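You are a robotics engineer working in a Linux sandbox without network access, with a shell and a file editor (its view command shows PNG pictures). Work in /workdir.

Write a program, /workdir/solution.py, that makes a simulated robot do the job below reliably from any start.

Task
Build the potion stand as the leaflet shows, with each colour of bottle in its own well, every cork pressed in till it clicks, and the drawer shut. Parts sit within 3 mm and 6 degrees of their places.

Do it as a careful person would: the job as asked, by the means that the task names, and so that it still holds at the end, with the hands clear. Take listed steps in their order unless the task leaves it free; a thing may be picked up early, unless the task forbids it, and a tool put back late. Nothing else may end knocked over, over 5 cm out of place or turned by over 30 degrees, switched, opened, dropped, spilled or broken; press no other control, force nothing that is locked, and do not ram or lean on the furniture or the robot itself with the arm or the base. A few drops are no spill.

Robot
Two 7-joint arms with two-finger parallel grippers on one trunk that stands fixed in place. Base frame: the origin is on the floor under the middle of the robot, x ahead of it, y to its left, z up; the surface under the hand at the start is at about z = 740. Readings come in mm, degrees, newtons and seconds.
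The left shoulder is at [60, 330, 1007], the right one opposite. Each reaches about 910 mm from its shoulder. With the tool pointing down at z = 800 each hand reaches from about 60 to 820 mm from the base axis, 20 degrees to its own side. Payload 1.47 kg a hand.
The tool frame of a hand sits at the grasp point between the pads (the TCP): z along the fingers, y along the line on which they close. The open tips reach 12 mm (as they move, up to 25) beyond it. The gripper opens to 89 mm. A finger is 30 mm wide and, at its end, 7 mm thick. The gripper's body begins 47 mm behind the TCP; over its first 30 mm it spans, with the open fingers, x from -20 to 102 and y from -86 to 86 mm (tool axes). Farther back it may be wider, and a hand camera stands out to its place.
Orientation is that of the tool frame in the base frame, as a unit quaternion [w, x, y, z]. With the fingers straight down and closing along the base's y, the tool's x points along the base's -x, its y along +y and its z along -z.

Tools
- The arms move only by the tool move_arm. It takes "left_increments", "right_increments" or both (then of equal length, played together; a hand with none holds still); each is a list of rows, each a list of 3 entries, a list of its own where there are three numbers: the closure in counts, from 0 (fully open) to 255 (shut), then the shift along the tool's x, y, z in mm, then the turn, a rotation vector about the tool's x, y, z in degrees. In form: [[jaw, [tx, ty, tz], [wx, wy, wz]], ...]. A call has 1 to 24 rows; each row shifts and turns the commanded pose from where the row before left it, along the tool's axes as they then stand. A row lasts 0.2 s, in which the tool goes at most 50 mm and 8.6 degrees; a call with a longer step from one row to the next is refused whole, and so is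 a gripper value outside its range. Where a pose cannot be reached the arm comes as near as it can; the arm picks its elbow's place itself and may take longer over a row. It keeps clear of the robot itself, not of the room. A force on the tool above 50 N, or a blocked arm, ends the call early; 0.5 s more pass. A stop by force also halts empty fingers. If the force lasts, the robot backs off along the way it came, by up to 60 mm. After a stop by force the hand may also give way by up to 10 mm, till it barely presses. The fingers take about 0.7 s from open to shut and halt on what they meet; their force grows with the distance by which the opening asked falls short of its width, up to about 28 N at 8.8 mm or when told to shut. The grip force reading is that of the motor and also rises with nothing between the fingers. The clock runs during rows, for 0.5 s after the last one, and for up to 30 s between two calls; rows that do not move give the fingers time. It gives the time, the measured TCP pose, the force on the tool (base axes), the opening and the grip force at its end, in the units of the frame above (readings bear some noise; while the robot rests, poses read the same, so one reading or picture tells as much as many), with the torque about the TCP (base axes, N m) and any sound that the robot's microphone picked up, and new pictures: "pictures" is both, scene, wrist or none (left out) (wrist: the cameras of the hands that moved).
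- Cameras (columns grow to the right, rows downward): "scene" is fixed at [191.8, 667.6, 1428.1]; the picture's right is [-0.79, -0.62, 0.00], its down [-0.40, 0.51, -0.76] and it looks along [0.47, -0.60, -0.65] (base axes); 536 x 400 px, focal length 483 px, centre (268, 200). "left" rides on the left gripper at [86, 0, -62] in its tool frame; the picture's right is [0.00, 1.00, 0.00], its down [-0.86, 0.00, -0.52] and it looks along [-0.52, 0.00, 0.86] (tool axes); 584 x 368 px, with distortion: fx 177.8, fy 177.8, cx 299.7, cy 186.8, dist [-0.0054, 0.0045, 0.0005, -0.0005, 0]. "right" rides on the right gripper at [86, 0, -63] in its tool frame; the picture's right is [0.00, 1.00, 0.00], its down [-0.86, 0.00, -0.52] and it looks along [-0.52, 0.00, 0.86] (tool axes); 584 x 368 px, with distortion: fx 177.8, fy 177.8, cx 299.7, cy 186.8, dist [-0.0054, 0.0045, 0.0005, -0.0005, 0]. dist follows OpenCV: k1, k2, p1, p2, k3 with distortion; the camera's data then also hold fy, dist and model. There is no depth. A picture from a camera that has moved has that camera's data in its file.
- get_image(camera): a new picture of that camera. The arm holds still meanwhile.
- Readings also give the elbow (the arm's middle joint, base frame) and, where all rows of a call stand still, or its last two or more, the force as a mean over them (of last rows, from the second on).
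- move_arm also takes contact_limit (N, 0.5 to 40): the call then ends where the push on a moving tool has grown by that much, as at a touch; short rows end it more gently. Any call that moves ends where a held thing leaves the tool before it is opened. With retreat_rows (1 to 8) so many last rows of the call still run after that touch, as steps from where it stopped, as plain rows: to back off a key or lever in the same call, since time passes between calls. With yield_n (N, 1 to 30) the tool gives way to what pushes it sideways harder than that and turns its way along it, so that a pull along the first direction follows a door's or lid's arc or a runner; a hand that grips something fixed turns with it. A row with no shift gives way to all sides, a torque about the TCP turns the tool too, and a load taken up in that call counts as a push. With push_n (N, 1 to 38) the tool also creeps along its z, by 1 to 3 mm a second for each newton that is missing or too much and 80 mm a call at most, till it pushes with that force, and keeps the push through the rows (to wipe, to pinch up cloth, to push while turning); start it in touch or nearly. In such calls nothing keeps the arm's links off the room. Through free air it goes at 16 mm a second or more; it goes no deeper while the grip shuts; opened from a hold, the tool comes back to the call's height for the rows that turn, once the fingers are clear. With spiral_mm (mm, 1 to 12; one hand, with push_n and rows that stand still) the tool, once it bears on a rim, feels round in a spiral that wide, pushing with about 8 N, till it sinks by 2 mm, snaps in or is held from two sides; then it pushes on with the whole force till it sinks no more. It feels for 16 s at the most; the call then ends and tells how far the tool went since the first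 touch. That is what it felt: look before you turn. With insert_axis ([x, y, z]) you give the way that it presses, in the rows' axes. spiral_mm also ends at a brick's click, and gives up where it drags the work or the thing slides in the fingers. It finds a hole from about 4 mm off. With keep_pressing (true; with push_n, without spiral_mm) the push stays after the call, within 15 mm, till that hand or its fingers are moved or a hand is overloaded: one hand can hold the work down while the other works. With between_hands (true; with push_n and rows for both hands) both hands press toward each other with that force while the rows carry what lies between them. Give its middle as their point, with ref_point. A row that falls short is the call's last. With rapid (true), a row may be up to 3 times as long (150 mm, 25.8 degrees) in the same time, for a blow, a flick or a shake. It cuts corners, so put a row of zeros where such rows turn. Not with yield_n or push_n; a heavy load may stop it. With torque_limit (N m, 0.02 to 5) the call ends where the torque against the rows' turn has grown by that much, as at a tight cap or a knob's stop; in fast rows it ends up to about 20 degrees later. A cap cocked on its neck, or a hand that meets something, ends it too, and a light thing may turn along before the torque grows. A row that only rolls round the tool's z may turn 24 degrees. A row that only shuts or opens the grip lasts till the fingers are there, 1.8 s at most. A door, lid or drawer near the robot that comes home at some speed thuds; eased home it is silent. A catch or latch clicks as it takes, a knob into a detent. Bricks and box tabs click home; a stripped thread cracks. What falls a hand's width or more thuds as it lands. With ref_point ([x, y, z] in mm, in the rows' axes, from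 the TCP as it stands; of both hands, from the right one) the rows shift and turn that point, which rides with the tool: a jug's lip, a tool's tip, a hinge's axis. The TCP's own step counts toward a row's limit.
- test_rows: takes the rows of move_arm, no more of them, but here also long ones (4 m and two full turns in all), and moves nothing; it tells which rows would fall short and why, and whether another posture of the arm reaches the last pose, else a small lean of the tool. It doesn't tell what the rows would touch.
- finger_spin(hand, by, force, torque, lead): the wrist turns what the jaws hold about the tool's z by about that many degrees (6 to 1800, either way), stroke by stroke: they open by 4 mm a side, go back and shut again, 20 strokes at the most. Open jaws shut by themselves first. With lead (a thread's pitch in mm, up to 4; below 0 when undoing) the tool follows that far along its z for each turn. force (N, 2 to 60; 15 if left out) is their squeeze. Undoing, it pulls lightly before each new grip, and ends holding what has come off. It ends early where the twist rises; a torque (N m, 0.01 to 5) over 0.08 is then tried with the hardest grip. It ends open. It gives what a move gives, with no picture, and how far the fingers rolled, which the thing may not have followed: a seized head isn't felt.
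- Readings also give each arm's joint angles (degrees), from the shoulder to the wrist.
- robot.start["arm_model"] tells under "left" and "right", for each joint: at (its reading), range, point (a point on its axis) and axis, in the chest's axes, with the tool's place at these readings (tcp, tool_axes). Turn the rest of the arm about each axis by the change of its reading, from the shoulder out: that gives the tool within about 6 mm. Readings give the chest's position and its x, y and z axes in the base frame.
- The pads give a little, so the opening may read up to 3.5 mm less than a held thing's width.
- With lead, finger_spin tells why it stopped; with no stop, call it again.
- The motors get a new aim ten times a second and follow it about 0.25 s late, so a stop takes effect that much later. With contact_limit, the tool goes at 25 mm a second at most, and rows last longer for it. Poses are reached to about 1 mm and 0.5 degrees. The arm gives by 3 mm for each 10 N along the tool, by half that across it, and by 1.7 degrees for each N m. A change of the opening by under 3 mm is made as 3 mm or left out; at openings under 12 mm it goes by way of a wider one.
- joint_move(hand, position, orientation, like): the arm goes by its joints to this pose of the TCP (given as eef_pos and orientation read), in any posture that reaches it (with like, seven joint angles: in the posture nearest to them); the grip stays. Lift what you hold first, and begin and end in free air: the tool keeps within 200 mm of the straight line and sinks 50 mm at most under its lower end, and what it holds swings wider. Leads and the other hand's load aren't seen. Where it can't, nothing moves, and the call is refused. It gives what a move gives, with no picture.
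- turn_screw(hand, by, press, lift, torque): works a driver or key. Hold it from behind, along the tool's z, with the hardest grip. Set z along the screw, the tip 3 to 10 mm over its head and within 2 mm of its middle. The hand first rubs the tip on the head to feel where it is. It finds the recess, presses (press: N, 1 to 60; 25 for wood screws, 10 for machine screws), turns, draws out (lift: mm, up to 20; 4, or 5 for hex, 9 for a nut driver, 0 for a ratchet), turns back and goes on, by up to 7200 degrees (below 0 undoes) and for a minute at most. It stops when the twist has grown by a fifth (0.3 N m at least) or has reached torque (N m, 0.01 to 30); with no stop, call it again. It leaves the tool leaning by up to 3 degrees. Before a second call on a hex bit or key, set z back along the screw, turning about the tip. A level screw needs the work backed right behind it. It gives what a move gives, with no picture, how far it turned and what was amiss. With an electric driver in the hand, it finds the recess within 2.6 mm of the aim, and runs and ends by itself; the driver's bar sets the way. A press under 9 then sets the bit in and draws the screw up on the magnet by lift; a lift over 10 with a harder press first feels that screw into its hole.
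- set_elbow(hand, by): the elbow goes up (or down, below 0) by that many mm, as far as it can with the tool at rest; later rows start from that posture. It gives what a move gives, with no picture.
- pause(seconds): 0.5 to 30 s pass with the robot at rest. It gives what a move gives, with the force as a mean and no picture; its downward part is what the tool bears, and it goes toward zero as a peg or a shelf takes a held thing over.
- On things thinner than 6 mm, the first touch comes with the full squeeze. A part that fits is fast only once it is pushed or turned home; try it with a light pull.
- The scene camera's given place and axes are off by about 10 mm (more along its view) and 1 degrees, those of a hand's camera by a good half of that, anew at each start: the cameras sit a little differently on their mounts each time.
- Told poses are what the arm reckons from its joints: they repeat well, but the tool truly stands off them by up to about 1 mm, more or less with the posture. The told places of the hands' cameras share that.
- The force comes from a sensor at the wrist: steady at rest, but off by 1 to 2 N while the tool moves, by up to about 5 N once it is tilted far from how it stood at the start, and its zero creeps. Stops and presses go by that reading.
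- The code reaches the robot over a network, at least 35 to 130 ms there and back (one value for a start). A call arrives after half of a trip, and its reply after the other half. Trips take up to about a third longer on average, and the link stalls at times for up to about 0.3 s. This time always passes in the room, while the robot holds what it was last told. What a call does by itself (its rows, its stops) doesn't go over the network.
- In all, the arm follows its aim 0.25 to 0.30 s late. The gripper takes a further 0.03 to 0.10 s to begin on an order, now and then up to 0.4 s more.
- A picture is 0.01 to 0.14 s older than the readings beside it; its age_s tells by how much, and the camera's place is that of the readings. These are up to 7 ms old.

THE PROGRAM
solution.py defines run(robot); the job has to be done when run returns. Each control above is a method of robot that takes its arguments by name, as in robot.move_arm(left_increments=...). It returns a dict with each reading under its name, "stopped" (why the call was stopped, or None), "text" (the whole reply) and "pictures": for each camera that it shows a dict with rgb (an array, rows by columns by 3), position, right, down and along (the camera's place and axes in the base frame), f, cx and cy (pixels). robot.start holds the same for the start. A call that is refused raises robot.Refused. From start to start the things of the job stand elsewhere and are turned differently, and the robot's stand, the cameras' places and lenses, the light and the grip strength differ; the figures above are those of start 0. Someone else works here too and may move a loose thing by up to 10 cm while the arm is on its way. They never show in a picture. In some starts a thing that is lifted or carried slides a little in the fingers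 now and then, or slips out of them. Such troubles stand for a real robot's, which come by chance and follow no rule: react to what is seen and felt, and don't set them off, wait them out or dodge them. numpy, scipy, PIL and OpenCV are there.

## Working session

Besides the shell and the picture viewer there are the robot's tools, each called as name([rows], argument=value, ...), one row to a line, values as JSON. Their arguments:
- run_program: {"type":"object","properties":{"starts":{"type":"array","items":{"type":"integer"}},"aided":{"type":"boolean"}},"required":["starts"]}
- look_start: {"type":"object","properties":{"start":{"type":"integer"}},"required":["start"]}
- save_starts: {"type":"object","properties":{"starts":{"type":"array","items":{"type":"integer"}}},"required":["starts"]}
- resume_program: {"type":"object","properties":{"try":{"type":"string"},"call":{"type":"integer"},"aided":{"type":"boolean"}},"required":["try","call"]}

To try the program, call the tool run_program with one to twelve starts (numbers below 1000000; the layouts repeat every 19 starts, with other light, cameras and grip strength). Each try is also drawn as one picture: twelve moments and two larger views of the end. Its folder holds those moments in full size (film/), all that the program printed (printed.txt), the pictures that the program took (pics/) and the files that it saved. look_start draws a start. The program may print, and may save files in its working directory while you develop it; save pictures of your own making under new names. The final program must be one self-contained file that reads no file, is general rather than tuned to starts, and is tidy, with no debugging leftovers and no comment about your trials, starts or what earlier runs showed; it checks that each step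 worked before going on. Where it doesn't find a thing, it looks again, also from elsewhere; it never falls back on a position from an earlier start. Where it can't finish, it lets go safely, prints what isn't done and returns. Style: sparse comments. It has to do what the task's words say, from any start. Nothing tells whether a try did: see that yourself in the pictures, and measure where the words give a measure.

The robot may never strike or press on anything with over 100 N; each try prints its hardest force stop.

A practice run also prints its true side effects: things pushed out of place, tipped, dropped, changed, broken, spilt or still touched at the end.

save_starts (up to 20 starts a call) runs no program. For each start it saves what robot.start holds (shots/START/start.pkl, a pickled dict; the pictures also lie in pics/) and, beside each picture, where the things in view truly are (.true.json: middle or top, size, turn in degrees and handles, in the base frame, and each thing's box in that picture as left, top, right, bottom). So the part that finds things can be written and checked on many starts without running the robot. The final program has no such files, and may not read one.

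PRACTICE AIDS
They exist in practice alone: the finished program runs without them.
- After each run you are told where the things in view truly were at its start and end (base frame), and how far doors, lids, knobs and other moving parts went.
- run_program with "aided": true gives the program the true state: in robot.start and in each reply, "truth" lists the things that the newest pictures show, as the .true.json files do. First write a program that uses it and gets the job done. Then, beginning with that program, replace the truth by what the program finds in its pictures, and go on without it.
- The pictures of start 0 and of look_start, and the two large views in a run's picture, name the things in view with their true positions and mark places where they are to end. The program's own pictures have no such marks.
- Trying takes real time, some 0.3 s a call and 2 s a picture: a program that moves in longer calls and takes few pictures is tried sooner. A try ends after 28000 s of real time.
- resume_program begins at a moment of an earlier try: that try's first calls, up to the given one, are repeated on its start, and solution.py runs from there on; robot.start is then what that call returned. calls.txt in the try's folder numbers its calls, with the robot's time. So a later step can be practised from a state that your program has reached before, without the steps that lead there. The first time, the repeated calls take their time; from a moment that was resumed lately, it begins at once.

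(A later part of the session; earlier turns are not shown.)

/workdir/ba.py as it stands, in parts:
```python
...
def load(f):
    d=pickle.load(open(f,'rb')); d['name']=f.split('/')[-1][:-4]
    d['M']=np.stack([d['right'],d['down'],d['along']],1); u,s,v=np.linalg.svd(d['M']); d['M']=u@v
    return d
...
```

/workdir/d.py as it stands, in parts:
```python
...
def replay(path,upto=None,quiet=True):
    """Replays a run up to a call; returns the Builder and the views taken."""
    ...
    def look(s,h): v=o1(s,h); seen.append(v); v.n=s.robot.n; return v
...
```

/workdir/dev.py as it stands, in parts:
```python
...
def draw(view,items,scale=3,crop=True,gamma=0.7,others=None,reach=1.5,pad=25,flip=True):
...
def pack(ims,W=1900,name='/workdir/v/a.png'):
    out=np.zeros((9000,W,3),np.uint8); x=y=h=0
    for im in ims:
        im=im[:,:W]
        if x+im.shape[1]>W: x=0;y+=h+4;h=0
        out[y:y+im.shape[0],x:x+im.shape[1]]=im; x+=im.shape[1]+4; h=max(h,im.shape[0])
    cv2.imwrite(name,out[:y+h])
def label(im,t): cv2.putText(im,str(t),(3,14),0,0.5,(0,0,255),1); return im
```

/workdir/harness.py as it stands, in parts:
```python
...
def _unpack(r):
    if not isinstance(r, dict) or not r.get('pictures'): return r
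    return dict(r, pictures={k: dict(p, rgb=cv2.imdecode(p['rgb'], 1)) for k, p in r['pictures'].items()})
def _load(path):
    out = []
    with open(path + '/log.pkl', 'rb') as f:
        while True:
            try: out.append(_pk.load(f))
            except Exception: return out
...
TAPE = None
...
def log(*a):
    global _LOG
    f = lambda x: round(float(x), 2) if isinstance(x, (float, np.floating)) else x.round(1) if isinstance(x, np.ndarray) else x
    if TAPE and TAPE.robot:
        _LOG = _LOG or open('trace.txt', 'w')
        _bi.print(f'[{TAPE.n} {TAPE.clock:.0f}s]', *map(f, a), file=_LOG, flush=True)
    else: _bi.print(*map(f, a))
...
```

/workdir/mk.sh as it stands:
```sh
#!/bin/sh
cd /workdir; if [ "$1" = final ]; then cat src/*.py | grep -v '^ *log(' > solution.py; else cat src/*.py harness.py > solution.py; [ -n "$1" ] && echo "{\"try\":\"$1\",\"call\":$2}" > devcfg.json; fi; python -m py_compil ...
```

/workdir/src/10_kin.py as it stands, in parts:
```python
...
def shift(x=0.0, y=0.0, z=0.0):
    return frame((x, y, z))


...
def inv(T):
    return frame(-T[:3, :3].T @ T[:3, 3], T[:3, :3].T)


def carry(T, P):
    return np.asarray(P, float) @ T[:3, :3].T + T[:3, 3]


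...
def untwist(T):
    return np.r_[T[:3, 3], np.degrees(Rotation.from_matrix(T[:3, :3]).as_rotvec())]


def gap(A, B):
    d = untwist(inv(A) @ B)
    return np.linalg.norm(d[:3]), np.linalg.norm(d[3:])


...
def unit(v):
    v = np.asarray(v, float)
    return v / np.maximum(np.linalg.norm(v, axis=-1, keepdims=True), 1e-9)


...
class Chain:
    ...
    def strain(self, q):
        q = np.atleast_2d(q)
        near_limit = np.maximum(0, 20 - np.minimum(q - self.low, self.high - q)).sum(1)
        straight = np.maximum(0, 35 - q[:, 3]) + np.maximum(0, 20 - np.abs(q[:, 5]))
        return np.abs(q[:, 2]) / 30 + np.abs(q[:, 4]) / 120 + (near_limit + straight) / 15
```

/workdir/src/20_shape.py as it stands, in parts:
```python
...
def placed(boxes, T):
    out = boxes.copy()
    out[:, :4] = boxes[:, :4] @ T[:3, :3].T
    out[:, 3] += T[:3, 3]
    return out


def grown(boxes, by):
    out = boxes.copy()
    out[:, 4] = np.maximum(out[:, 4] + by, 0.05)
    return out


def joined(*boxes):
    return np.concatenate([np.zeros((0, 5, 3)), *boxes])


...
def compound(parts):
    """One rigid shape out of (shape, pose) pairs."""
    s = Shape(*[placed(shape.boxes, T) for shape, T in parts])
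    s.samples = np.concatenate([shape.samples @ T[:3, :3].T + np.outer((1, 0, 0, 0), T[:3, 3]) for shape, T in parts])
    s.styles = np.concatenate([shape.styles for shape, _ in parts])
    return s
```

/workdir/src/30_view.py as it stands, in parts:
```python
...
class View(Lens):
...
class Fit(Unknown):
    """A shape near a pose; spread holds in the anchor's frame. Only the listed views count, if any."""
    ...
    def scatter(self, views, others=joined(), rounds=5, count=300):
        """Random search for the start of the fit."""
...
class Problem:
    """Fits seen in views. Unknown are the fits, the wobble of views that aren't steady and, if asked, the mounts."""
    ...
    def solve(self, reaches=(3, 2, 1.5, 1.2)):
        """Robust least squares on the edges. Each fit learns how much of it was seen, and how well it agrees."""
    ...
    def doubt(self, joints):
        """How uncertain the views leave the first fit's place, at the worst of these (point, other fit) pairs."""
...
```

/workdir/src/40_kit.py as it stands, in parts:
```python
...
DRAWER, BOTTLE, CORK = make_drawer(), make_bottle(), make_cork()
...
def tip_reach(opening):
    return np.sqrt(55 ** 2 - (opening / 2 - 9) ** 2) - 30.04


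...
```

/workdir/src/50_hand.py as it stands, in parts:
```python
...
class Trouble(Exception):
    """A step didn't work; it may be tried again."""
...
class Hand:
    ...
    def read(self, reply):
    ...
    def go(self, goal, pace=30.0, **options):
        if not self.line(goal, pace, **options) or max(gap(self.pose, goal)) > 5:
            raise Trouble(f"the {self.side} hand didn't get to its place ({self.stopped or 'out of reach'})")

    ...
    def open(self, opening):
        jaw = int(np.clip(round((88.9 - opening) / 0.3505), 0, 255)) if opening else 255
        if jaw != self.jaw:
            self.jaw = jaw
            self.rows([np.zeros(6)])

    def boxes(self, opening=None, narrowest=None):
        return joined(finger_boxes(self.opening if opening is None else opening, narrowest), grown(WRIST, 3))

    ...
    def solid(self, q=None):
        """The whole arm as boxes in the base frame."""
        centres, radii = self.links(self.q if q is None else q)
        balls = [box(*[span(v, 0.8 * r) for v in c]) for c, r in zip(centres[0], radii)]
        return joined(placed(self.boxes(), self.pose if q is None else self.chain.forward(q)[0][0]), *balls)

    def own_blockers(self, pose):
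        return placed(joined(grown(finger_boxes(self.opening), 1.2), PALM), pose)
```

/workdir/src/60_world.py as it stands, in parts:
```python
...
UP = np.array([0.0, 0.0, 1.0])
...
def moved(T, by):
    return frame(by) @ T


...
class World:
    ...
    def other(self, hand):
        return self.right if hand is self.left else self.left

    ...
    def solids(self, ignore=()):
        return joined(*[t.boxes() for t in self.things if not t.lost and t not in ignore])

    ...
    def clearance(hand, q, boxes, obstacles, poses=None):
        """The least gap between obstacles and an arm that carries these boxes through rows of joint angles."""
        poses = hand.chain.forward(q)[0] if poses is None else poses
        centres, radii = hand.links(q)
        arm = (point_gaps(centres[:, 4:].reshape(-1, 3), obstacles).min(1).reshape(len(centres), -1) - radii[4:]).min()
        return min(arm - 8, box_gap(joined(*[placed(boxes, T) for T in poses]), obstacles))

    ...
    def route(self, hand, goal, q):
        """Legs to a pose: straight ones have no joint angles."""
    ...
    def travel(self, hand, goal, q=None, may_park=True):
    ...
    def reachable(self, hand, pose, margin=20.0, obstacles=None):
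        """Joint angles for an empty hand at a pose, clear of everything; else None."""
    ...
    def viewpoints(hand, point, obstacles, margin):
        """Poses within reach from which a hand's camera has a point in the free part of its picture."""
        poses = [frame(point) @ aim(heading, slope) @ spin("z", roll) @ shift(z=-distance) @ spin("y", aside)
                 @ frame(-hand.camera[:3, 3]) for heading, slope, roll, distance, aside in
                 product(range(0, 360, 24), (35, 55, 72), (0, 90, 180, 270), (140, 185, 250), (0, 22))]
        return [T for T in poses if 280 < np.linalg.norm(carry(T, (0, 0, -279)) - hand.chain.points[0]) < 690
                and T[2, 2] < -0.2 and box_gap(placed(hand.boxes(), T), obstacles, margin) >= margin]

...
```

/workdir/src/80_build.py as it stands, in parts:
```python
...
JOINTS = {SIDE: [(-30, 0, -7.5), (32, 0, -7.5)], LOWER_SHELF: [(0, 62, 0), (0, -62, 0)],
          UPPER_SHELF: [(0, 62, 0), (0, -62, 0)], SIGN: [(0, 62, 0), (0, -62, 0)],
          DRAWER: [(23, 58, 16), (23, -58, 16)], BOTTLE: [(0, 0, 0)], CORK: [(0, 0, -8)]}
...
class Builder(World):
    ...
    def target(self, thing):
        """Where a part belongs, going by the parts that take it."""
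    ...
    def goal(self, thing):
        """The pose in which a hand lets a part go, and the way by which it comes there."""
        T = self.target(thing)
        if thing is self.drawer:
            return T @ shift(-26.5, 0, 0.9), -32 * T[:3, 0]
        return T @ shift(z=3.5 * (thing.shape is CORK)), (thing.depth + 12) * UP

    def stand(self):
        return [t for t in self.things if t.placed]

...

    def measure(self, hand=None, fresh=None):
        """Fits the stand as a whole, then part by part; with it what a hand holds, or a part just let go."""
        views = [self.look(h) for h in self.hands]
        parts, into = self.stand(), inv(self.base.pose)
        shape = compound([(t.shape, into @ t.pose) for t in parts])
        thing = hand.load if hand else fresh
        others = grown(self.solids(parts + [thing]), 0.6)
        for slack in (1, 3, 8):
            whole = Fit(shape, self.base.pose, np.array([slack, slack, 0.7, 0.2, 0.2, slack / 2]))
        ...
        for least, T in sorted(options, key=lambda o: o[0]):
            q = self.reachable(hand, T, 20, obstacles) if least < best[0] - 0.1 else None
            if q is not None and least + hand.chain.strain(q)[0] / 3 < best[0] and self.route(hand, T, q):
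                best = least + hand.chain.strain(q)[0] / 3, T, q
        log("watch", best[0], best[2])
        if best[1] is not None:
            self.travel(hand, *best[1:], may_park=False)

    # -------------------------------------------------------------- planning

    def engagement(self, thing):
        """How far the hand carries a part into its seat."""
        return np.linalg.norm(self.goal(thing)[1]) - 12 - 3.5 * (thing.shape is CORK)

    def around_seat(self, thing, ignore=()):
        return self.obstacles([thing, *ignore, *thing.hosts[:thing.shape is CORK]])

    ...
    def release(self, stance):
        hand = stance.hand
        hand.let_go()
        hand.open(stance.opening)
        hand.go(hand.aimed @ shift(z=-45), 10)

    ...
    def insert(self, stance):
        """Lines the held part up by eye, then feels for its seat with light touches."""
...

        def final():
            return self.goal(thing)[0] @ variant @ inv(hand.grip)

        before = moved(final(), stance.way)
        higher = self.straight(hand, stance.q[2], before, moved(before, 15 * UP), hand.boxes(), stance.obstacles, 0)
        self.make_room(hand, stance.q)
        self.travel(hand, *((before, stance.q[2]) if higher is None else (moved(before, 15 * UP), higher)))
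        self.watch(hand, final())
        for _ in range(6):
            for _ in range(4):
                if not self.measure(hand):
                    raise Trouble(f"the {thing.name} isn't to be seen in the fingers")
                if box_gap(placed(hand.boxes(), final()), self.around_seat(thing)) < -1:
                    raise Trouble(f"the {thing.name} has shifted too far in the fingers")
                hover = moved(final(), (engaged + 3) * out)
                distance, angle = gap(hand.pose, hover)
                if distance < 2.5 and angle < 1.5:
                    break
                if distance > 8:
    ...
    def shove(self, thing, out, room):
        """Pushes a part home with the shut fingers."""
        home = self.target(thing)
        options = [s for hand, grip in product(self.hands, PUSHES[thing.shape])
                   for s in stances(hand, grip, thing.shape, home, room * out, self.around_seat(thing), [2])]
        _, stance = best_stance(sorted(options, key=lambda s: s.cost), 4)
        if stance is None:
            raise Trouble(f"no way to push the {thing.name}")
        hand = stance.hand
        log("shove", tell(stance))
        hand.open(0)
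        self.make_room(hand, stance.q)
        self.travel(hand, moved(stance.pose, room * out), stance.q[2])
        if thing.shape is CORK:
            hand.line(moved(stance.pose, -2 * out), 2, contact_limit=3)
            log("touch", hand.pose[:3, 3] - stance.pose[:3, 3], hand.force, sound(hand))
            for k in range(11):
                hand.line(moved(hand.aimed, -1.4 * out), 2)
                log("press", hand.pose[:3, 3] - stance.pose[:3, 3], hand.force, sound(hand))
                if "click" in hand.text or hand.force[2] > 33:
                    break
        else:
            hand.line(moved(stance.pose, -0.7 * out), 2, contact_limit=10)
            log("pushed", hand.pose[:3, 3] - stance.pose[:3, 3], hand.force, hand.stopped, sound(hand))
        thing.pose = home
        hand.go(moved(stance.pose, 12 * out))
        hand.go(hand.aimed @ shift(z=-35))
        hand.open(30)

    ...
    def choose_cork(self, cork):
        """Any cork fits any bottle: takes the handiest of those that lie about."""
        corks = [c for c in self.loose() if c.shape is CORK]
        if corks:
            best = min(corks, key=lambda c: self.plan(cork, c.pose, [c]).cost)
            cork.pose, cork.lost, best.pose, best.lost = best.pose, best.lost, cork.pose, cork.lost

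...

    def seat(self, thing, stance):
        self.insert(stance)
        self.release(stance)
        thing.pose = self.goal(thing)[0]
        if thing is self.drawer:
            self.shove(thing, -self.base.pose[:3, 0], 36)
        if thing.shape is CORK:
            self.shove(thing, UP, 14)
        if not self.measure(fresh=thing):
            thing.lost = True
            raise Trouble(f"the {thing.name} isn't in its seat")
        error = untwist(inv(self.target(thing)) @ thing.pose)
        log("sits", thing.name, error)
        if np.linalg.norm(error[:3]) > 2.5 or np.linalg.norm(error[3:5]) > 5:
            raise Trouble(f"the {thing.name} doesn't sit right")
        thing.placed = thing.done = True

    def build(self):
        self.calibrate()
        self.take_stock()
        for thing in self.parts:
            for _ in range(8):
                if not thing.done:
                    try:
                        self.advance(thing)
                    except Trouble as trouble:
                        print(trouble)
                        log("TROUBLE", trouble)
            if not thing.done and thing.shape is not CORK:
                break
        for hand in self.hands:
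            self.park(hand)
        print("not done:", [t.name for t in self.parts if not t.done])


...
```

View /workdir/v/a.png

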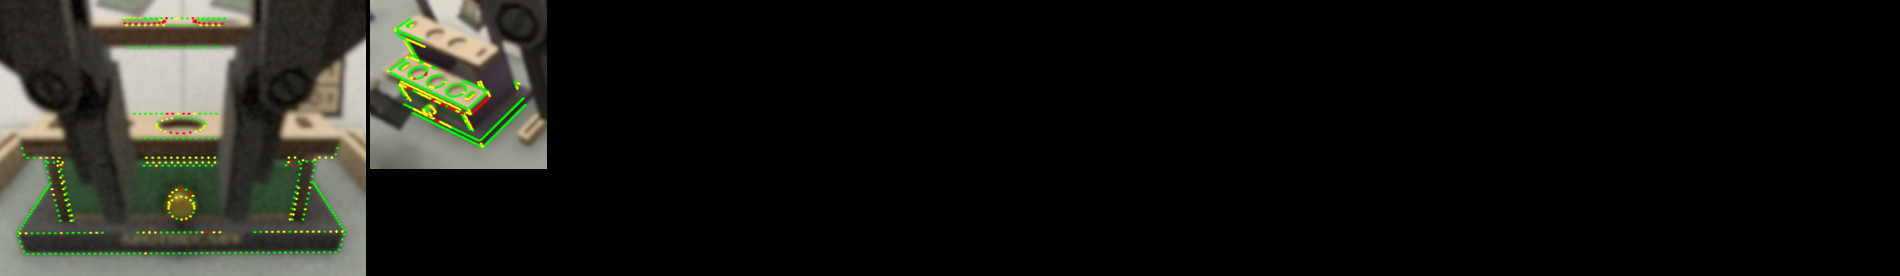

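```bash
cd /workdir && python - <<'EOF'
import re
p='src/80_build.py'; s=open(p).read()
old=s[s.index("    def measure(self"):s.index("    # -------------------------------------------------------------- planning")]
new='''    def measure(self, thing):
        """Fits the stand as a whole, then part by part, and with it a part that is held or was just let go."""
        views = [self.look(h) for h in self.hands]
        hand = next((h for h in self.hands if h.load is thing), None)
        parts, into = [t for t in self.stand() if t is not thing], inv(self.base.pose)
        shape = compound([(t.shape, into @ t.pose) for t in parts])
        others = grown(self.solids(parts + [thing]), 0.6)
        enough, tries = 0.33 if thing is self.drawer and not hand else 0.45, []
        for slack in (1, 3, 8):
            whole = Fit(shape, self.base.pose, np.array([slack, slack, 0.7, 0.2, 0.2, slack / 2]))
            if hand:
                spread = [1.5 * slack, 0.6, 1.5 * slack, 1, 3 * slack, 1]
                fit = Fit(thing.shape, thing.pose, spread, hand.pose @ shift(z=tip_reach(hand.width) - 8))
            else:
                spread = [slack, slack, 0.7, 0.3, 0.3, slack / 2] if thing is self.drawer else np.full(6, 1.0 * slack)
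                fit = Fit(thing.shape, thing.pose, spread)
            for view in views:
                view.wobble.x = np.zeros(6)
            if slack > 1:
                whole.scatter(views, joined(others, fit.boxes()))
                fit.scatter(views, joined(others, whole.boxes()))
            Problem(views, [whole, fit], others).solve()
            log("measure", slack, whole.support, int(whole.seen), fit.support, int(fit.seen), whole.x, fit.x)
            tries.append((whole.support + fit.support - 0.015 * slack, whole, fit, [v.wobble.x for v in views]))
            if whole.support > 0.6 and fit.support > enough + 0.08:
                break
        _, whole, fit, wobbles = max(tries, key=lambda t: t[0])
        if whole.support < 0.45:
            raise Trouble("the stand isn't where it was")
        for view, x in zip(views, wobbles):
            view.wobble.x = x
        fits = [Fit(t.shape, whole.pose @ into @ t.pose, [0.5, 0.5, 0.3, 0.5, 0.3, 0.4]) for t in parts]
        fits[0].spread = np.array([0.5, 0.5, 0.3, 0.05, 0.05, 0.3])
        Problem(views, fits + [fit], others).solve((1.5, 1.2, 1.2))
        for part, f in zip(parts, fits):
            part.pose = f.pose
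        if fit.support < enough:
            return False
        thing.pose = fit.pose
        if hand:
            hand.grip = inv(hand.pose) @ thing.pose
        return True

    def watch(self, hand, thing, final=None):
        """Brings a hand's camera to where it best shows a part against its seat.

        If the other hand holds the part, final is that hand's pose at the seat."""
        mate, at = self.other(hand), thing.pose
        pose, obstacles = mate.pose, joined(self.obstacles(), mate.solid())
        hand.open(30)
        if final is not None:
            swept = [placed(mate.boxes(mate.opening + 16, mate.opening), T) for T in (final, final @ shift(z=-45))]
            obstacles = joined(obstacles, *swept)
            pose = moved(final, (self.engagement(thing) + 3) * unit(self.goal(thing)[1]))
            at = pose @ mate.grip
        fits = [Fit(t.shape, T, [3, 3, 3, 2, 2, 2]) for t, T in [(thing, at)] + [(h, h.pose) for h in thing.hosts]]
        joints = list(zip(carry(at, JOINTS[thing.shape]), fits[1:] * 2))
        others, own = self.solids([thing, *thing.hosts]), self.lens(mate, pose)
        own.blockers, blockers = mate.own_blockers(pose), placed(mate.boxes(), pose)

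        def cost(T):
            lens = self.lens(hand, T)
            lens.blockers = joined(lens.blockers, blockers)
            return 4 * max(0.4, Problem([own, lens], fits, others).doubt(joints))

        best = np.inf, None, None
        if final is not None and self.clearance(hand, hand.q, hand.boxes(), obstacles) > 14:
            best = cost(hand.pose), None, None
        options = self.viewpoints(hand, np.mean([p for p, _ in joints], 0), obstacles, 20)
        options = [(cost(T) + 0.3 + 0.6 * (1 + T[2, 2]), T) for T in options
                   if best[0] > 2.1 and (final is not None or gap(T, hand.pose)[0] > 60)]
        for least, T in sorted(options, key=lambda o: o[0]):
            q = self.reachable(hand, T, 20, obstacles) if least < best[0] - 0.1 else None
            if q is not None and least + hand.chain.strain(q)[0] / 3 < best[0] and self.route(hand, T, q):
                best = least + hand.chain.strain(q)[0] / 3, T, q
        log("watch", best[0], best[2])
        if best[1] is not None:
            self.travel(hand, *best[1:], may_park=False)

'''
s=s.replace(old,new)
s=s.replace("self.watch(hand, final())","self.watch(self.other(hand), thing, final())").replace("if not self.measure(hand):","if not self.measure(thing):")
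old=s[s.index("    def seat(self"):s.index("    def build(self")]
new='''    def seat(self, thing, stance):
        self.insert(stance)
        self.release(stance)
        thing.pose, thing.placed = self.goal(thing)[0], True

    def sits(self, thing):
        error = untwist(inv(self.target(thing)) @ thing.pose)
        log("sits", thing.name, error)
        return np.linalg.norm(error[:3]) < 2.2 and np.linalg.norm(error[3:5]) < 5

    def settle(self, thing):
        """Pushes a part home where it needs that, and looks whether it sits."""
        if thing is self.drawer:
            self.shove(thing, -self.base.pose[:3, 0], 36)
        if thing.shape is CORK:
            self.shove(thing, UP, 14)
        seen = False
        for hand in None, *self.hands:
            if hand:
                self.watch(hand, thing)
            seen = self.measure(thing)
            if seen and self.sits(thing):
                thing.done = True
                return
        thing.placed, thing.lost = False, not seen
        raise Trouble(f"the {thing.name} doesn't sit right")

'''
s=s.replace(old,new)
s=s.replace('''        if thing.shape is CORK:
            self.choose_cork(thing)
''','''        if thing.placed:
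            return self.settle(thing)
        if thing.shape is CORK:
            self.choose_cork(thing)
''')
open(p,'w').write(s)
EOF
./mk.sh 013_start9 73
```

```text
(no output)
```

resume_program(try="013_start9", call=73)

```text
start 9: the program ran to its end; ended at 582 s after 341 calls; force stops 0; side effects: shelf kit sign is still touched; picture: runs/015_start9/film.png
truly, at the start (base frame, mm): potion stand base middle [495.0, -17.0, 757.0], turned -90.0 degrees; stepped side middle [524.0, 118.0, 830.0], turned 0.0 degrees; stepped side middle [525.0, -152.0, 830.0], turned 0.0 degrees; three-well shelf middle [351.0, -278.0, 760.0], turned -90.0 degrees; two-well shelf middle [426.0, -278.0, 760.0], turned -90.0 degrees; potions sign middle [576.0, -272.0, 766.0], turned -90.0 degrees; herb drawer middle [501.0, -272.0, 762.0], turned -90.0 degrees; potion bottle middle [648.0, 222.0, 769.0], turned 20.0 degrees; potion bottle middle [471.0, 309.0, 769.0], turned 60.0 degrees; potion bottle middle [567.0, 294.0, 769.0], turned -143.0 degrees; potion bottle middle [486.0, 224.0, 769.0], turned 166.0 degrees; potion bottle middle [305.0, 315.0, 769.0], turned -166.0 degrees; cork middle [540.0, 364.0, 747.0], turned 60.0 degrees; cork middle [448.0, 131.0, 753.0], turned 14.0 degrees; cork middle [563.0, 147.0, 753.0], turned -158.0 degrees; cork middle [336.0, 186.0, 753.0], turned 159.0 degrees
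truly, at the end (base frame, mm): potion stand base middle [495.0, -17.0, 757.0], turned -90.0 degrees; stepped side middle [495.0, 45.0, 836.0], turned 0.0 degrees; stepped side middle [496.0, -79.0, 836.0], turned 0.0 degrees; three-well shelf middle [468.0, -18.0, 799.0], turned 90.0 degrees; two-well shelf middle [510.0, -17.0, 839.0], turned 90.0 degrees; potions sign middle [320.0, -396.0, 1052.0], turned -150.0 degrees; herb drawer middle [501.0, -272.0, 762.0], turned -90.0 degrees; potion bottle middle [648.0, 222.0, 769.0], turned 20.0 degrees; potion bottle middle [471.0, 309.0, 769.0], turned 60.0 degrees; potion bottle middle [568.0, 294.0, 769.0], turned -143.0 degrees; potion bottle middle [486.0, 224.0, 769.0], turned 166.0 degrees; potion bottle middle [305.0, 315.0, 769.0], turned -166.0 degrees; cork middle [540.0, 364.0, 747.0], turned 60.0 degrees; cork middle [447.0, 132.0, 754.0], turned 104.0 degrees; cork middle [562.0, 148.0, 754.0], turned 112.0 degrees; cork middle [337.0, 187.0, 754.0], turned 69.0 degrees
[361 519s] the sign won't go in
[391 550s] the stand isn't where it was
[395 555s] the stand isn't where it was
[398 556s] the stand isn't where it was
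[401 560s] the stand isn't where it was
[404 564s] the stand isn't where it was
[407 568s] the stand isn't where it was
[410 571s] the stand isn't where it was
[414 582s] not done: ['sign', 'drawer', 'yellow bottle', 'pink bottle', 'green bottle', 'red bottle', 'blue bottle', 'cork of the yellow bottle', 'cork of the pink bottle', 'cork of the green bottle', 'cork of the red bottle', 'cork of the blue bottle']
[414 582s] real time 671.85 cpu 107.5
```

```bash
cd /workdir && cut -c1-200 runs/015_start9/trace.txt | sed -n '13,200p' | grep -v '^.*confirm'
```

```text
[73 120s] pick left side r tilt25 az-0 cam-0.4 room8.0 +16
[82 165s] closed 5.9 5.7 [ 0.1  0.3  0.5 -0.1  0.1 -0.2]
[83 167s] insert r tilt25 az0 cam-0.4 room8.0 +9
[85 170s] watch 2.12 [ 10.7  39.7   0.   73.1  33.2  81.8 151.6]
[89 176s] measure 1 0.82 477 0.26 339 [ 0.1 -0.3  0.   0.  -0.  -0.1] [ 1.5 -0.5  0.4 -1.2  0.9  0. ]
[89 176s] measure 3 0.85 470 0.56 390 [-0.  -0.5 -0.  -0.  -0.  -0.1] [ 8.8 -0.4 14.  -1.1  5.1 -0. ]
[93 178s] measure 1 0.87 442 0.49 383 [-0.  -0.2  0.  -0.   0.1 -0. ] [ 0.5 -0.5  0.6 -0.2 -0.3  0.3]
[93 178s] measure 3 0.88 444 0.62 348 [-0.1 -0.3 -0.1 -0.1  0.1 -0. ] [ 3.7 -0.3  6.1  0.  -0.2  0.3]
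[97 181s] measure 1 0.86 458 0.59 385 [ 0.  -0.1 -0.1  0.   0.   0. ] [ 0.1 -0.  -0.  -0.2 -0.1 -0.1]
[99 184s] peck [-0.1 -0.1  7.8 -0.2 -0.3  0. ] [-0.4  0.6  0.6] True
[101 187s] peck [-0.5 -0.3  8.1 -0.1 -0.  -0.1] [-0.3  0.7  0.3] True
[103 189s] peck [ 0.7  0.6  8.1  0.  -0.  -0. ] [-0.5  0.7  0.5] True
[105 192s] peck [-0.6  0.3  7.9  0.  -0.  -0. ] [-0.3  0.6  0.5] True
[107 194s] peck [ 0.  -0.6  8.2  0.  -0.  -0. ] [-0.2  0.5  0.9] True
[109 197s] peck [-0.4  0.4  8.  -0.1 -0.2 -0.1] [-0.3  0.9  0.4] True
[112 198s] measure 1 0.86 449 0.56 345 [ 0.1  0.   0.  -0.  -0.   0. ] [ 0.1 -0.   0.1  0.7  0.  -0.4]
[114 201s] peck [ 0.1  0.2  7.8 -0.1 -0.1 -0.1] [0.  0.5 0.9] True
[116 203s] peck [-0.3  0.2  7.8 -0.  -0.1 -0.1] [-0.2  1.1  0.7] True
[118 206s] peck [ 0.7  0.   7.6 -0.  -0.1  0. ] [-0.5  0.6  0.5] True
[120 208s] peck [ 0.2 -0.2  7.6  0.1 -0.1 -0.1] [-0.3  0.6  0.7] True
[122 211s] peck [ 0.5  0.1  7.6 -0.  -0.2 -0.1] [-0.1  0.4  0.9] True
[124 214s] peck [-0.4  0.9  7.6  0.2  0.  -0.1] [-0.7  0.1  0.7] True
[127 214s] measure 1 0.8 454 0.6 394 [-0.3 -0.2  0.1  0.2 -0.1 -0.2] [-0.1  0.6 -0.5  2.6 -0.1  0.3]
[130 216s] measure 1 0.78 459 0.56 386 [ 0.2  0.3  0.  -0.   0.   0. ] [-0.1 -0.1  0.1  0.1  0.  -0.1]
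[133 220s] peck [ 0.1  0.3  0.5  0.1 -0.  -0.1] [-1.1  0.2  2.7] False
[137 222s] measure 1 0.87 459 0.71 445 [ 0.1 -0.1 -0.1 -0.1 -0.  -0.1] [ 0.1  0.3  0.2 -0.  -0.2 -0. ]
[137 222s] sits left side [-0.1  0.4  0.4  0.  -0.2  0. ]
[137 222s] pick right side l tilt25 az-0 cam-0.4 room8.0 +16
[150 247s] closed 5.9 5.7 [-0.3  0.4  0.7 -0.1 -0.1 -0.2]
[151 249s] insert l tilt25 az-0 cam-0.4 room8.0 +9
[153 251s] watch 2.13 [  7.3  38.3   0.   75.1  32.2  83.  148.6]
[157 256s] measure 1 0.76 789 0.75 385 [ 0.3  1.5  0.2 -0.1  0.2  0.2] [ 0.3 -0.3  0.1 -0.3 -0.1  0. ]
[161 259s] measure 1 0.78 757 0.65 362 [ 0. -0. -0.  0. -0. -0.] [ 0.2  0.2 -0.4  0.1  0.  -0. ]
[164 263s] peck [ 0.1 -0.4  0.5  0.1 -0.3 -0. ] [-0.8  0.9  2.9] False
[168 266s] measure 1 0.78 771 0.71 385 [-0.1  0.2 -0.1 -0.  -0.   0. ] [-0.1 -0.1  0.4  0.  -0.3  0. ]
[168 266s] sits right side [ 0.  -0.4  0.5  0.  -0.3 -0. ]
[168 266s] pick three-well shelf r tilt0 az-164 cam-0.0 room8.0 +16
[177 281s] closed 37.8 38.2 [-0.  -0.1 -0.2 -0.1  0.2  0.1]
[178 282s] insert r tilt0 az-158 cam0.0 room8.0 +9
[188 301s] watch 2.51 [  8.8  39.4  -0.   85.1  35.7  98.9 -54. ]
[192 309s] measure 1 0.48 754 0.82 295 [-0.2  0.2  0.1 -0.2  0.1 -0.3] [-1.2 -0.4 -0.5 -0.3 -0.5  0.1]
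[192 309s] measure 3 0.59 753 0.84 300 [-1.4 -0.2  0.5 -0.2 -0.1  0.1] [-1.2  0.4  0.1 -0.5 -0.4 -0. ]
[192 309s] measure 8 0.59 753 0.84 300 [-1.4 -0.1  0.5 -0.2 -0.1  0.1] [-1.2  0.4  0.1 -0.5 -0.4 -0. ]
[196 312s] measure 1 0.7 663 0.82 278 [-0.   0.2 -0.1  0.1 -0.2 -0.1] [0.2 0.2 0.1 0.1 0.  0.1]
[199 317s] peck [ 0.4  0.2  0.5  0.2  0.2 -0.1] [-2.4 -0.7  4.5] False
[203 320s] measure 1 0.72 779 0.79 328 [ 0.   0.   0.  -0.  -0.1  0.1] [ 0.1  0.1  0.3  0.   0.5 -0. ]
[203 320s] sits three-well shelf [ 0.1 -0.1  0.4  0.1  0.6 -0. ]
[203 320s] pick two-well shelf r tilt0 az-114 cam-0.0 room5.1 +16
[211 334s] closed 37.8 38.2 [ 0.1  0.3 -0.3 -0.2 -0.2 -0.2]
[212 335s] insert r tilt0 az-71 cam0.0 room1.7 +9
[216 344s] watch 1.6 None
[218 344s] measure 1 0.71 925 0.74 286 [ 0.3 -0.1 -0.1  0.1  0.   0. ] [-1.   0.7 -0.5  0.1 -0.3 -0.1]
[222 348s] measure 1 0.69 770 0.74 293 [-0.2  0.   0.1 -0.  -0.1 -0. ] [-0.1  0.1  0.2  0.1  0.  -0. ]
[225 352s] peck [ 0.1  0.6  0.7  0.3  0.1 -0.1] [-0.8  0.1  3.8] False
[229 355s] measure 1 0.74 817 0.8 305 [-0.1  0.  -0.   0.   0.  -0. ] [ 0.1 -0.1  0.7  0.1 -0.1 -0.1]
[229 355s] sits two-well shelf [ 0.2 -0.1  0.8  0.1 -0.2 -0.1]
[229 355s] pick sign r tilt0 az20 cam-0.0 room8.0 +16
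[238 368s] closed 2.7 3 [-0.2 -0.3  0.5 -0.1  0.1 -0. ]
[239 369s] insert r tilt0 az-39 cam0.0 room8.0 +9
[243 374s] watch 3.92 None
[245 374s] measure 1 0.75 922 0.84 70 [ 0.2 -0.   0.2  0.   0.1  0.1] [-0.4  0.6  0.7  0.5 -0.4  0. ]
[249 380s] measure 1 0.76 973 0.64 124 [ 0.1  0.  -0.  -0.1 -0.   0. ] [ 1.   0.6 -0.4 -3.2 -0.1 -0.6]
[252 381s] measure 1 0.76 1016 0.69 123 [-0.1 -0.1  0.1 -0.   0.  -0. ] [ 0.3  0.3 -0.7 -0.   0.6 -0.2]
[254 384s] peck [ 0.4 -0.  22.2  0.5 -0.1  0.1] [-0.7 -0.2  0.8] True
[256 387s] peck [ 0.1  0.2 22.2  0.5 -0.1  0.1] [-0.7  0.3  1.3] True
[258 389s] peck [ 0.5  1.1 22.8 -0.1 -0.1  0.1] [-0.7  0.   1. ] True
[260 392s] peck [-0.1 -0.8 21.6 -0.1 -0.1 -0.1] [-0.6  0.3  1.6] True
[262 394s] peck [ 0.3 -0.2 21.3 -0.1  0.1 -0.1] [-0.4 -0.1  1.2] True
[264 397s] peck [ 0.6  0.1 22.4  0.4  0.   0.1] [-0.7 -0.1  0.8] True
[267 398s] measure 1 0.76 1025 0.73 125 [ 0.1  0.   0.1  0.   0.  -0. ] [-0.1  0.2 -0.1  0.   0.   0.1]
[270 403s] peck [ 0.8 -0.  16.3  0.1 -0.5  0.1] [-0.2 -0.1  0.8] True
[273 408s] peck [ 1.3  0.3 12.4  0.8 -0.1  0.3] [-0.1  0.2  0.3] True
[276 412s] peck [ 0.5  0.3 11.7  0.3  0.1  0. ] [-0.5  0.3  0.6] True
[279 417s] peck [ 0.6 -0.2 11.   0.5 -0.4  0.1] [-0.6 -0.3  1.7] True
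[282 422s] peck [ 0.1 -0.5 11.3  0.4 -0.2 -0.1] [-0.6  0.3  1.1] True
[285 427s] peck [-0.1 -0.4 15.1 -0.2  0.1 -0.1] [-0.5  0.3  1.2] True
[288 428s] measure 1 0.77 1018 0.55 123 [-0.1 -0.2  0.1  0.  -0.1 -0. ] [ 0.2 -0.  -0.8 -0.1  1.1 -0. ]
[291 433s] peck [ 0.5  1.  11.5  0.6 -0.1 -0.2] [-0.3  0.2 -0.2] True
[294 438s] peck [ 0.4  0.6 10.6  0.6 -0.2 -0.2] [-1.   0.   0.7] True
[296 441s] peck [ 0.3  0.1 20.9  0.1  0.  -0.2] [0.1 0.1 1.2] True
[299 445s] peck [ 0.4  0.2 14.4 -0.1 -0.4 -0.1] [-0.4  0.1  1.2] True
[302 450s] peck [ 1.6  1.1 11.   0.6 -0.2 -0.2] [-0.5  0.1  0.3] True
[304 453s] peck [-0.8  0.7 20.4  0.4  0.3  0.2] [-0.2  0.1  0.7] True
[307 454s] measure 1 0.78 1044 0.54 123 [ 0.   0.1 -0.1 -0.   0.  -0. ] [ 0.   0.1 -1.  -0.   0.2 -0.2]
[310 455s] measure 1 0.77 1054 0.7 124 [ 0.1 -0.   0.  -0.  -0.   0. ] [-0.2 -0.  -0.5 -0.1  0.1  0.1]
[312 458s] peck [ 0.2  0.4 22.6  0.1 -0.1 -0.1] [-0.4  0.3  0.7] True
[314 461s] peck [ 0.6  0.3 22.5  0.2 -0.   0.3] [0.2 0.2 1.4] True
[316 463s] peck [ 0.4  0.4 22.3  0.4 -0.1 -0.1] [-0.2  0.3  0.5] True
[318 466s] peck [ 0.3  0.6 22.4  0.3 -0.  -0.1] [-0.6  0.   0.7] True
[320 469s] peck [ 0.9 -0.3 21.8 -0.1 -0.2 -0.1] [-0.8 -0.1  1.9] True
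[322 471s] peck [ 0.1  0.4 22.3  0.2 -0.2 -0.1] [-0.3  0.4  1.3] True
[325 472s] measure 1 0.77 1049 0.64 124 [ 0.1  0.2  0.1 -0.1 -0.   0. ] [ 1.5  0.1 -0.1  0.  -0.1  0.1]
[327 475s] peck [ 1.1  0.7 22.2  0.4 -0.1  0. ] [-1.  -0.1  0.7] True
[329 478s] peck [ 0.3  1.1 22.3  0.4 -0.1  0.1] [-0.8 -0.1  0.4] True
[331 481s] peck [ 1.2  0.3 22.7 -0.  -0.1  0.1] [-0.6  0.1  1.5] True
[333 483s] peck [-0.1  0.2 22.4  0.1 -0.2  0. ] [-0.7  0.2  0.9] True
[335 486s] peck [ 0.9 -0.1 22.4  0.1 -0.2  0. ] [ 0.1 -0.3  0.8] True
[337 489s] peck [ 0.1  1.1 22.5  0.3 -0.2  0.1] [-0.8 -0.1  0.7] True
[340 490s] measure 1 0.78 1006 0.44 124 [-0.3 -0.1  0.   0.  -0.  -0.1] [ 0.8 -0.6 -0.1  0.9  0.1  0.9]
[340 490s] measure 3 0.78 1055 0.67 125 [-0.2 -0.2  0.   0.  -0.  -0. ] [-2.9 -0.4 -0.   0.1  0.   0.4]
[343 491s] measure 1 0.77 1047 0.61 100 [ 0.1  0.  -0.1  0.  -0.  -0. ] [-0.1 -0.2 -0.9  0.5  0.9  0.1]
[346 496s] peck [ 0.5  0.1 13.6 -0.4 -0.2 -0.1] [-0.3  0.1  0.8] True
[349 501s] peck [ 0.4  1.2 11.1  0.9 -0.2 -0. ] [-1.   0.1  1.1] True
[351 503s] peck [ 0.3  0.2 24.1 -0.2 -0.  -0.1] [-1.5  0.   1.4] True
[354 508s] peck [ 0.2  1.  10.5  0.7 -0.3 -0. ] [-1.1  0.3  0.9] True
[357 513s] peck [ 0.   0.7  9.7  0.7 -0.  -0.1] [-1.2 -0.2  1.2] True
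[360 518s] peck [ 0.8  0.9 12.7 -0.4 -0.4 -0.1] [-0.5 -0.2  0.8] True
[361 519s] TROUBLE the sign won't go in
[361 519s] insert r tilt4 az38 cam-0.0 room8.0 +9
[362 520s] watch 4.23 [  8.2  18.8  -0.  104.   49.6  86.9 -38.5]
[365 523s] measure 1 0.72 1279 0.47 206 [ 0.1 -0.6  0.2  0.1 -0.2 -0.1] [-0.2 -0.8 -0.1  1.3 -0.8  0.9]
[365 523s] measure 3 0.73 1304 0.55 212 [ 0.4 -0.7  0.3  0.  -0.2 -0.1] [ 0.5 -0.4  0.8  0.3  0.2  0.2]
[369 527s] measure 1 0.76 1133 0.59 192 [ 0.4  0.2  0.4 -0.   0.   0. ] [ 0.3 -0.1  1.2 -0.1  0.4 -0.1]
[371 530s] peck [ 0.4 -0.6 20.9 -0.3  0.1 -0.2] [-0.6 -0.1  1.2] True
[373 533s] peck [ 0.4 -0.5 20.9 -0.1  0.1 -0.2] [-0.9 -0.2  1.6] True
[375 536s] peck [ 0.8  0.5 21.3  0.2 -0.1  0.4] [-0.7 -0.2  1.4] True
[378 540s] peck [ 0.7  0.3 15.1  0.5  0.  -0.2] [-0.9  0.   1.6] True
[380 542s] peck [ 0.9 -0.6 23.4 -0.4  0.   0.3] [-0.9 -0.1  1.4] True
[382 545s] peck [-0.2  0.2 23.7 -0.2 -0.  -0.2] [-0.5  0.2  0.7] True
[385 546s] measure 1 0.75 1066 0.47 200 [ 0.7 -0.   1.   0.   0.   0.1] [ 0.9  0.   1.3 -0.  -0.1 -0.1]
[385 546s] measure 3 0.75 1097 0.51 194 [ 0.7 -0.   0.9  0.   0.   0.2] [ 1.  -0.3 -2.4  0.2 -3.5  0.2]
[385 546s] measure 8 0.75 1055 0.54 189 [ 0.3 -0.1  0.9  0.   0.   0.2] [-0.1 -0.9 -3.2  2.  -4.4  1.1]
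[388 548s] measure 1 0.73 891 0.46 153 [1.4 0.5 3.4 0.  0.2 0. ] [ 2.6  0.1  1.5 -0.1 -1.3  0. ]
[388 548s] measure 3 0.58 895 0.59 180 [ 1.4 -2.2  2.8 -0.   0.3 -0.2] [-0.8 -0.2  1.   0.  -1.4  0.3]
[388 548s] measure 8 0.59 893 0.59 179 [ 1.5 -2.5  2.7 -0.1  0.2 -0.1] [-0.7 -0.1  1.3  0.1 -1.5  0.3]
[391 550s] measure 1 0.26 575 0.48 160 [-0.4 -0.2  1.9  0.2  1.   0.2] [-0.7 -0.7 -0.7 -0.   0.6 -0.3]
[391 550s] measure 3 0.26 584 0.61 182 [ 1.7 -1.1  1.5  0.1 -0.2 -0.6] [-3.6 -1.  -2.7 -0.   1.3 -0.1]
[391 550s] measure 8 0.27 580 0.55 162 [ 1.5 -0.9  1.4  0.1 -0.2 -0.2] [-3.3 -1.  -2.8 -0.3  1.5 -0.3]
[391 550s] TROUBLE the stand isn't where it was
[391 550s] insert r tilt3 az-27 cam0.0 room8.0 +9
[392 552s] watch 4.84 [  2.9  29.3  -0.  100.   58.7  98.  -45.9]
[395 555s] measure 1 0.19 566 0.55 196 [-0.1 -1.   0.8  0.3  0.3 -0.4] [-0.9 -0.7 -2.4  0.1  0.8  0.1]
[395 555s] measure 3 0.25 560 0.64 197 [ 3.4 -0.5  0.3  0.2 -0.5  0. ] [-3.4 -0.7 -2.5 -0.1  1.1  0.1]
[395 555s] measure 8 0.25 565 0.61 176 [ 3.4 -0.9  0.7  0.3 -0.5 -0. ] [-3.1 -0.7 -2.3  0.2  1.3 -0.4]
[395 555s] TROUBLE the stand isn't where it was
[395 555s] insert r tilt3 az-27 cam0.0 room8.0 +9
[396 556s] watch 3.93 None
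[398 556s] measure 1 0.21 566 0.47 176 [ 0.4 -0.2  1.2  0.3  0.4 -0.2] [-0.1 -0.5 -1.5 -0.7  1.  -0.5]
[398 556s] measure 3 0.26 553 0.64 198 [ 3.8 -0.2  0.7  0.3 -0.4  0. ] [-3.3 -0.4 -1.7 -0.1  1.   0.1]
[398 556s] measure 8 0.26 559 0.64 198 [ 3.6 -0.4  0.6  0.3 -0.4 -0. ] [-3.4 -0.5 -1.8 -0.1  1.   0.1]
[398 556s] TROUBLE the stand isn't where it was
[398 556s] insert r tilt3 az-27 cam0.0 room8.0 +9
[399 560s] watch 3.93 None
[401 560s] measure 1 0.24 564 0.46 176 [ 0.9 -0.1  1.5  0.3  0.6 -0.1] [-0.7 -0.9 -2.3 -0.5  1.5 -0.3]
[401 560s] measure 3 0.26 564 0.62 199 [ 3.2 -0.2  0.5  0.5 -0.5 -0.3] [-3.5 -0.4 -1.9 -0.   1.4 -0.2]
[401 560s] measure 8 0.26 564 0.62 199 [ 3.3 -1.   0.4  0.3 -0.6 -0.1] [-3.5 -0.5 -2.  -0.1  1.4 -0.2]
[401 560s] TROUBLE the stand isn't where it was
[401 560s] insert r tilt3 az-27 cam0.0 room8.0 +9
[402 564s] watch 3.93 None
[404 564s] measure 1 0.22 564 0.48 176 [ 0.4 -0.   1.2  0.2  0.5 -0.2] [-0.1 -0.6 -1.7 -0.5  1.1 -0.5]
[404 564s] measure 3 0.26 561 0.64 198 [ 3.4 -1.1  0.2  0.2 -0.6 -0.1] [-3.5 -0.5 -2.1 -0.1  1.1  0.2]
[404 564s] measure 8 0.26 562 0.63 198 [ 3.5 -1.   0.3  0.2 -0.5 -0.1] [-3.5 -0.6 -2.1 -0.1  1.1  0.2]
[404 564s] TROUBLE the stand isn't where it was
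[404 564s] insert r tilt3 az-27 cam0.0 room8.0 +9
[405 568s] watch 3.93 None
[407 568s] measure 1 0.21 560 0.52 197 [ 0.2 -0.2  1.2  0.2  0.5 -0.2] [-0.8 -0.9 -1.8  0.2  1.2 -0.1]
[407 568s] measure 3 0.23 549 0.6 197 [ 3.2  0.   1.1  0.4 -0.1 -0.1] [-2.6 -0.6 -1.8  0.1  1.1  0.2]
[407 568s] measure 8 0.24 555 0.61 198 [ 3.2  0.6  1.1  0.4 -0.1 -0.3] [-2.7 -0.6 -1.3  0.2  1.3 -0.3]
[407 568s] TROUBLE the stand isn't where it was
[407 568s] insert r tilt3 az-27 cam0.0 room8.0 +9
[408 571s] watch 3.93 None
[410 571s] measure 1 0.21 561 0.51 196 [ 0.2 -0.2  1.2  0.2  0.5 -0.1] [-0.5 -0.8 -1.7  0.3  1.2 -0.2]
[410 571s] measure 3 0.23 542 0.6 198 [ 3.6 -0.1  0.8  0.3 -0.3  0. ] [-3.5 -0.5 -1.4  0.1  1.   0.2]
[410 571s] measure 8 0.22 539 0.54 174 [ 2.1  0.2  1.   0.2 -0.2 -0.5] [-2.9 -0.7 -1.8 -1.8  1.2  0.5]
[410 571s] TROUBLE the stand isn't where it was
```

```bash
cd /workdir && rm -f v/a.png && cat > t22.py <<'EOF'
exec(open('d.py').read())
# replay a run and keep the state at every measure
path=sys.argv[1]; S=[]
om=Builder.measure; ol=World.look; last=[]
def look(s,h):
    v=ol(s,h); last.append(v); return v
def measure(s,thing):
    pre=[(t.name,None if t.pose is None else t.pose.copy(),t.lost,t.placed) for t in s.things]
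    try: return om(s,thing)
    finally:
        S.append(dict(n=s.robot.n,thing=thing.name,pre=pre,post=[(t.name,None if t.pose is None else t.pose.copy(),t.lost,t.placed) for t in s.things],
            hands=[(h.pose,h.q,h.opening,h.mount.x,h.load is thing,h.width) for h in s.hands],wob=[v.wobble.x for v in last[-2:]]))
World.look=look; Builder.measure=measure
b,V=replay(path)
pickle.dump(S,open(f'runs/{path}/measures.pkl','wb'))
EOF
time python t22.py 015_start9
cat >> d.py <<'EOF'
def at_measure(path,n,when='post'):
    """Builder and the two views at the measure that ended with call n (needs t22.py's measures.pkl)."""
    S=[s for s in pickle.load(open(f'/workdir/runs/{path}/measures.pkl','rb')) if s['n']==n][0]
    L=_logs.setdefault(path,None) or _logs.__setitem__(path,_load('/workdir/runs/'+path)) or _logs[path]
    class R: start=_unpack(L[0]); Refused=_Refused
    b=Builder(R); thing=None
    for t,(nm,p,l,pl) in zip(b.things,S[when]):
        t.pose,t.lost,t.placed=p,l,pl
        if nm==S['thing']: thing=t
    for h,(p,q,o,m,ld,w) in zip(b.hands,S['hands']):
        h.pose,h.q,h.opening,h.mount.x,h.width=p,q,o,m,w
        if ld: h.load,h.grip=thing,inv(p)@thing.pose
    V=[]
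    for h,k,w in zip(b.hands,(n-1,n),S['wob']):
        v=View(_unpack(L[k][2])['pictures'][h.side],h.mount,joined(h.own_blockers(h.pose),grown(b.other(h).solid(),1)))
        if when=='post': v.wobble.x=w
        V.append(v)
    return b,thing,V
_logs={}
EOF
cat > t23.py <<'EOF'
exec(open('d.py').read())
ims=[]
for n in sys.argv[3:]:
    b,t,V=at_measure(sys.argv[1],int(n))
    items=[(x.shape,x.pose) for x in b.stand() if x is not t]+[(t.shape,t.pose)]
    ims+=[label(draw(v,items,float(sys.argv[2]),pad=10),n) for v in V]
pack(ims,1700)
EOF
python t23.py 015_start9 2.5 267 391
```

```text
 call 290: log has move_arm, program wants get_image
real	1m2.501s
user	1m9.623s
sys	0m4.752s
Traceback (most recent call last):
  File "/workdir/t23.py", line 4, in <module>
    b,t,V=at_measure(sys.argv[1],int(n))
          ~~~~~~~~~~^^^^^^^^^^^^^^^^^^^^
  File "<string>", line 28, in at_measure
IndexError: list index out of range
```

View /workdir/v/a.png

```text
The path /workdir/v/a.png does not exist. Please provide a valid path.
```

```bash
cd /workdir && cat >> harness.py <<'EOF'
_views = []
_om, _ol = Builder.measure, World.look
def _look(s, h):
    v = _ol(s, h); _views.append(v); del _views[:-2]
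    _snap(s, 'look', h.side, _state(s), [])
    return v
def _state(s): return [(t.name, None if t.pose is None else t.pose.copy(), t.lost, t.placed) for t in s.things]
def _snap(s, kind, name, pre, wob):
    if TAPE and TAPE.robot:
        with open('states.pkl', 'ab') as f:
            _pk.dump(dict(kind=kind, n=TAPE.n, thing=name, pre=pre, post=_state(s), wob=wob, white=[h.white for h in s.hands],
                          hands=[(h.pose, h.q, h.opening, h.mount.x, h.load and h.load.name, h.width) for h in s.hands]), f)
def _measure(s, thing, *a, **k):
    pre = _state(s)
    try: return _om(s, thing, *a, **k)
    finally: _snap(s, 'measure', thing and thing.name, pre, [v.wobble.x for v in _views])
World.look, Builder.measure = _look, _measure
EOF
python t23.py 015_start9 3 267 97
```

```text
(no output)
```

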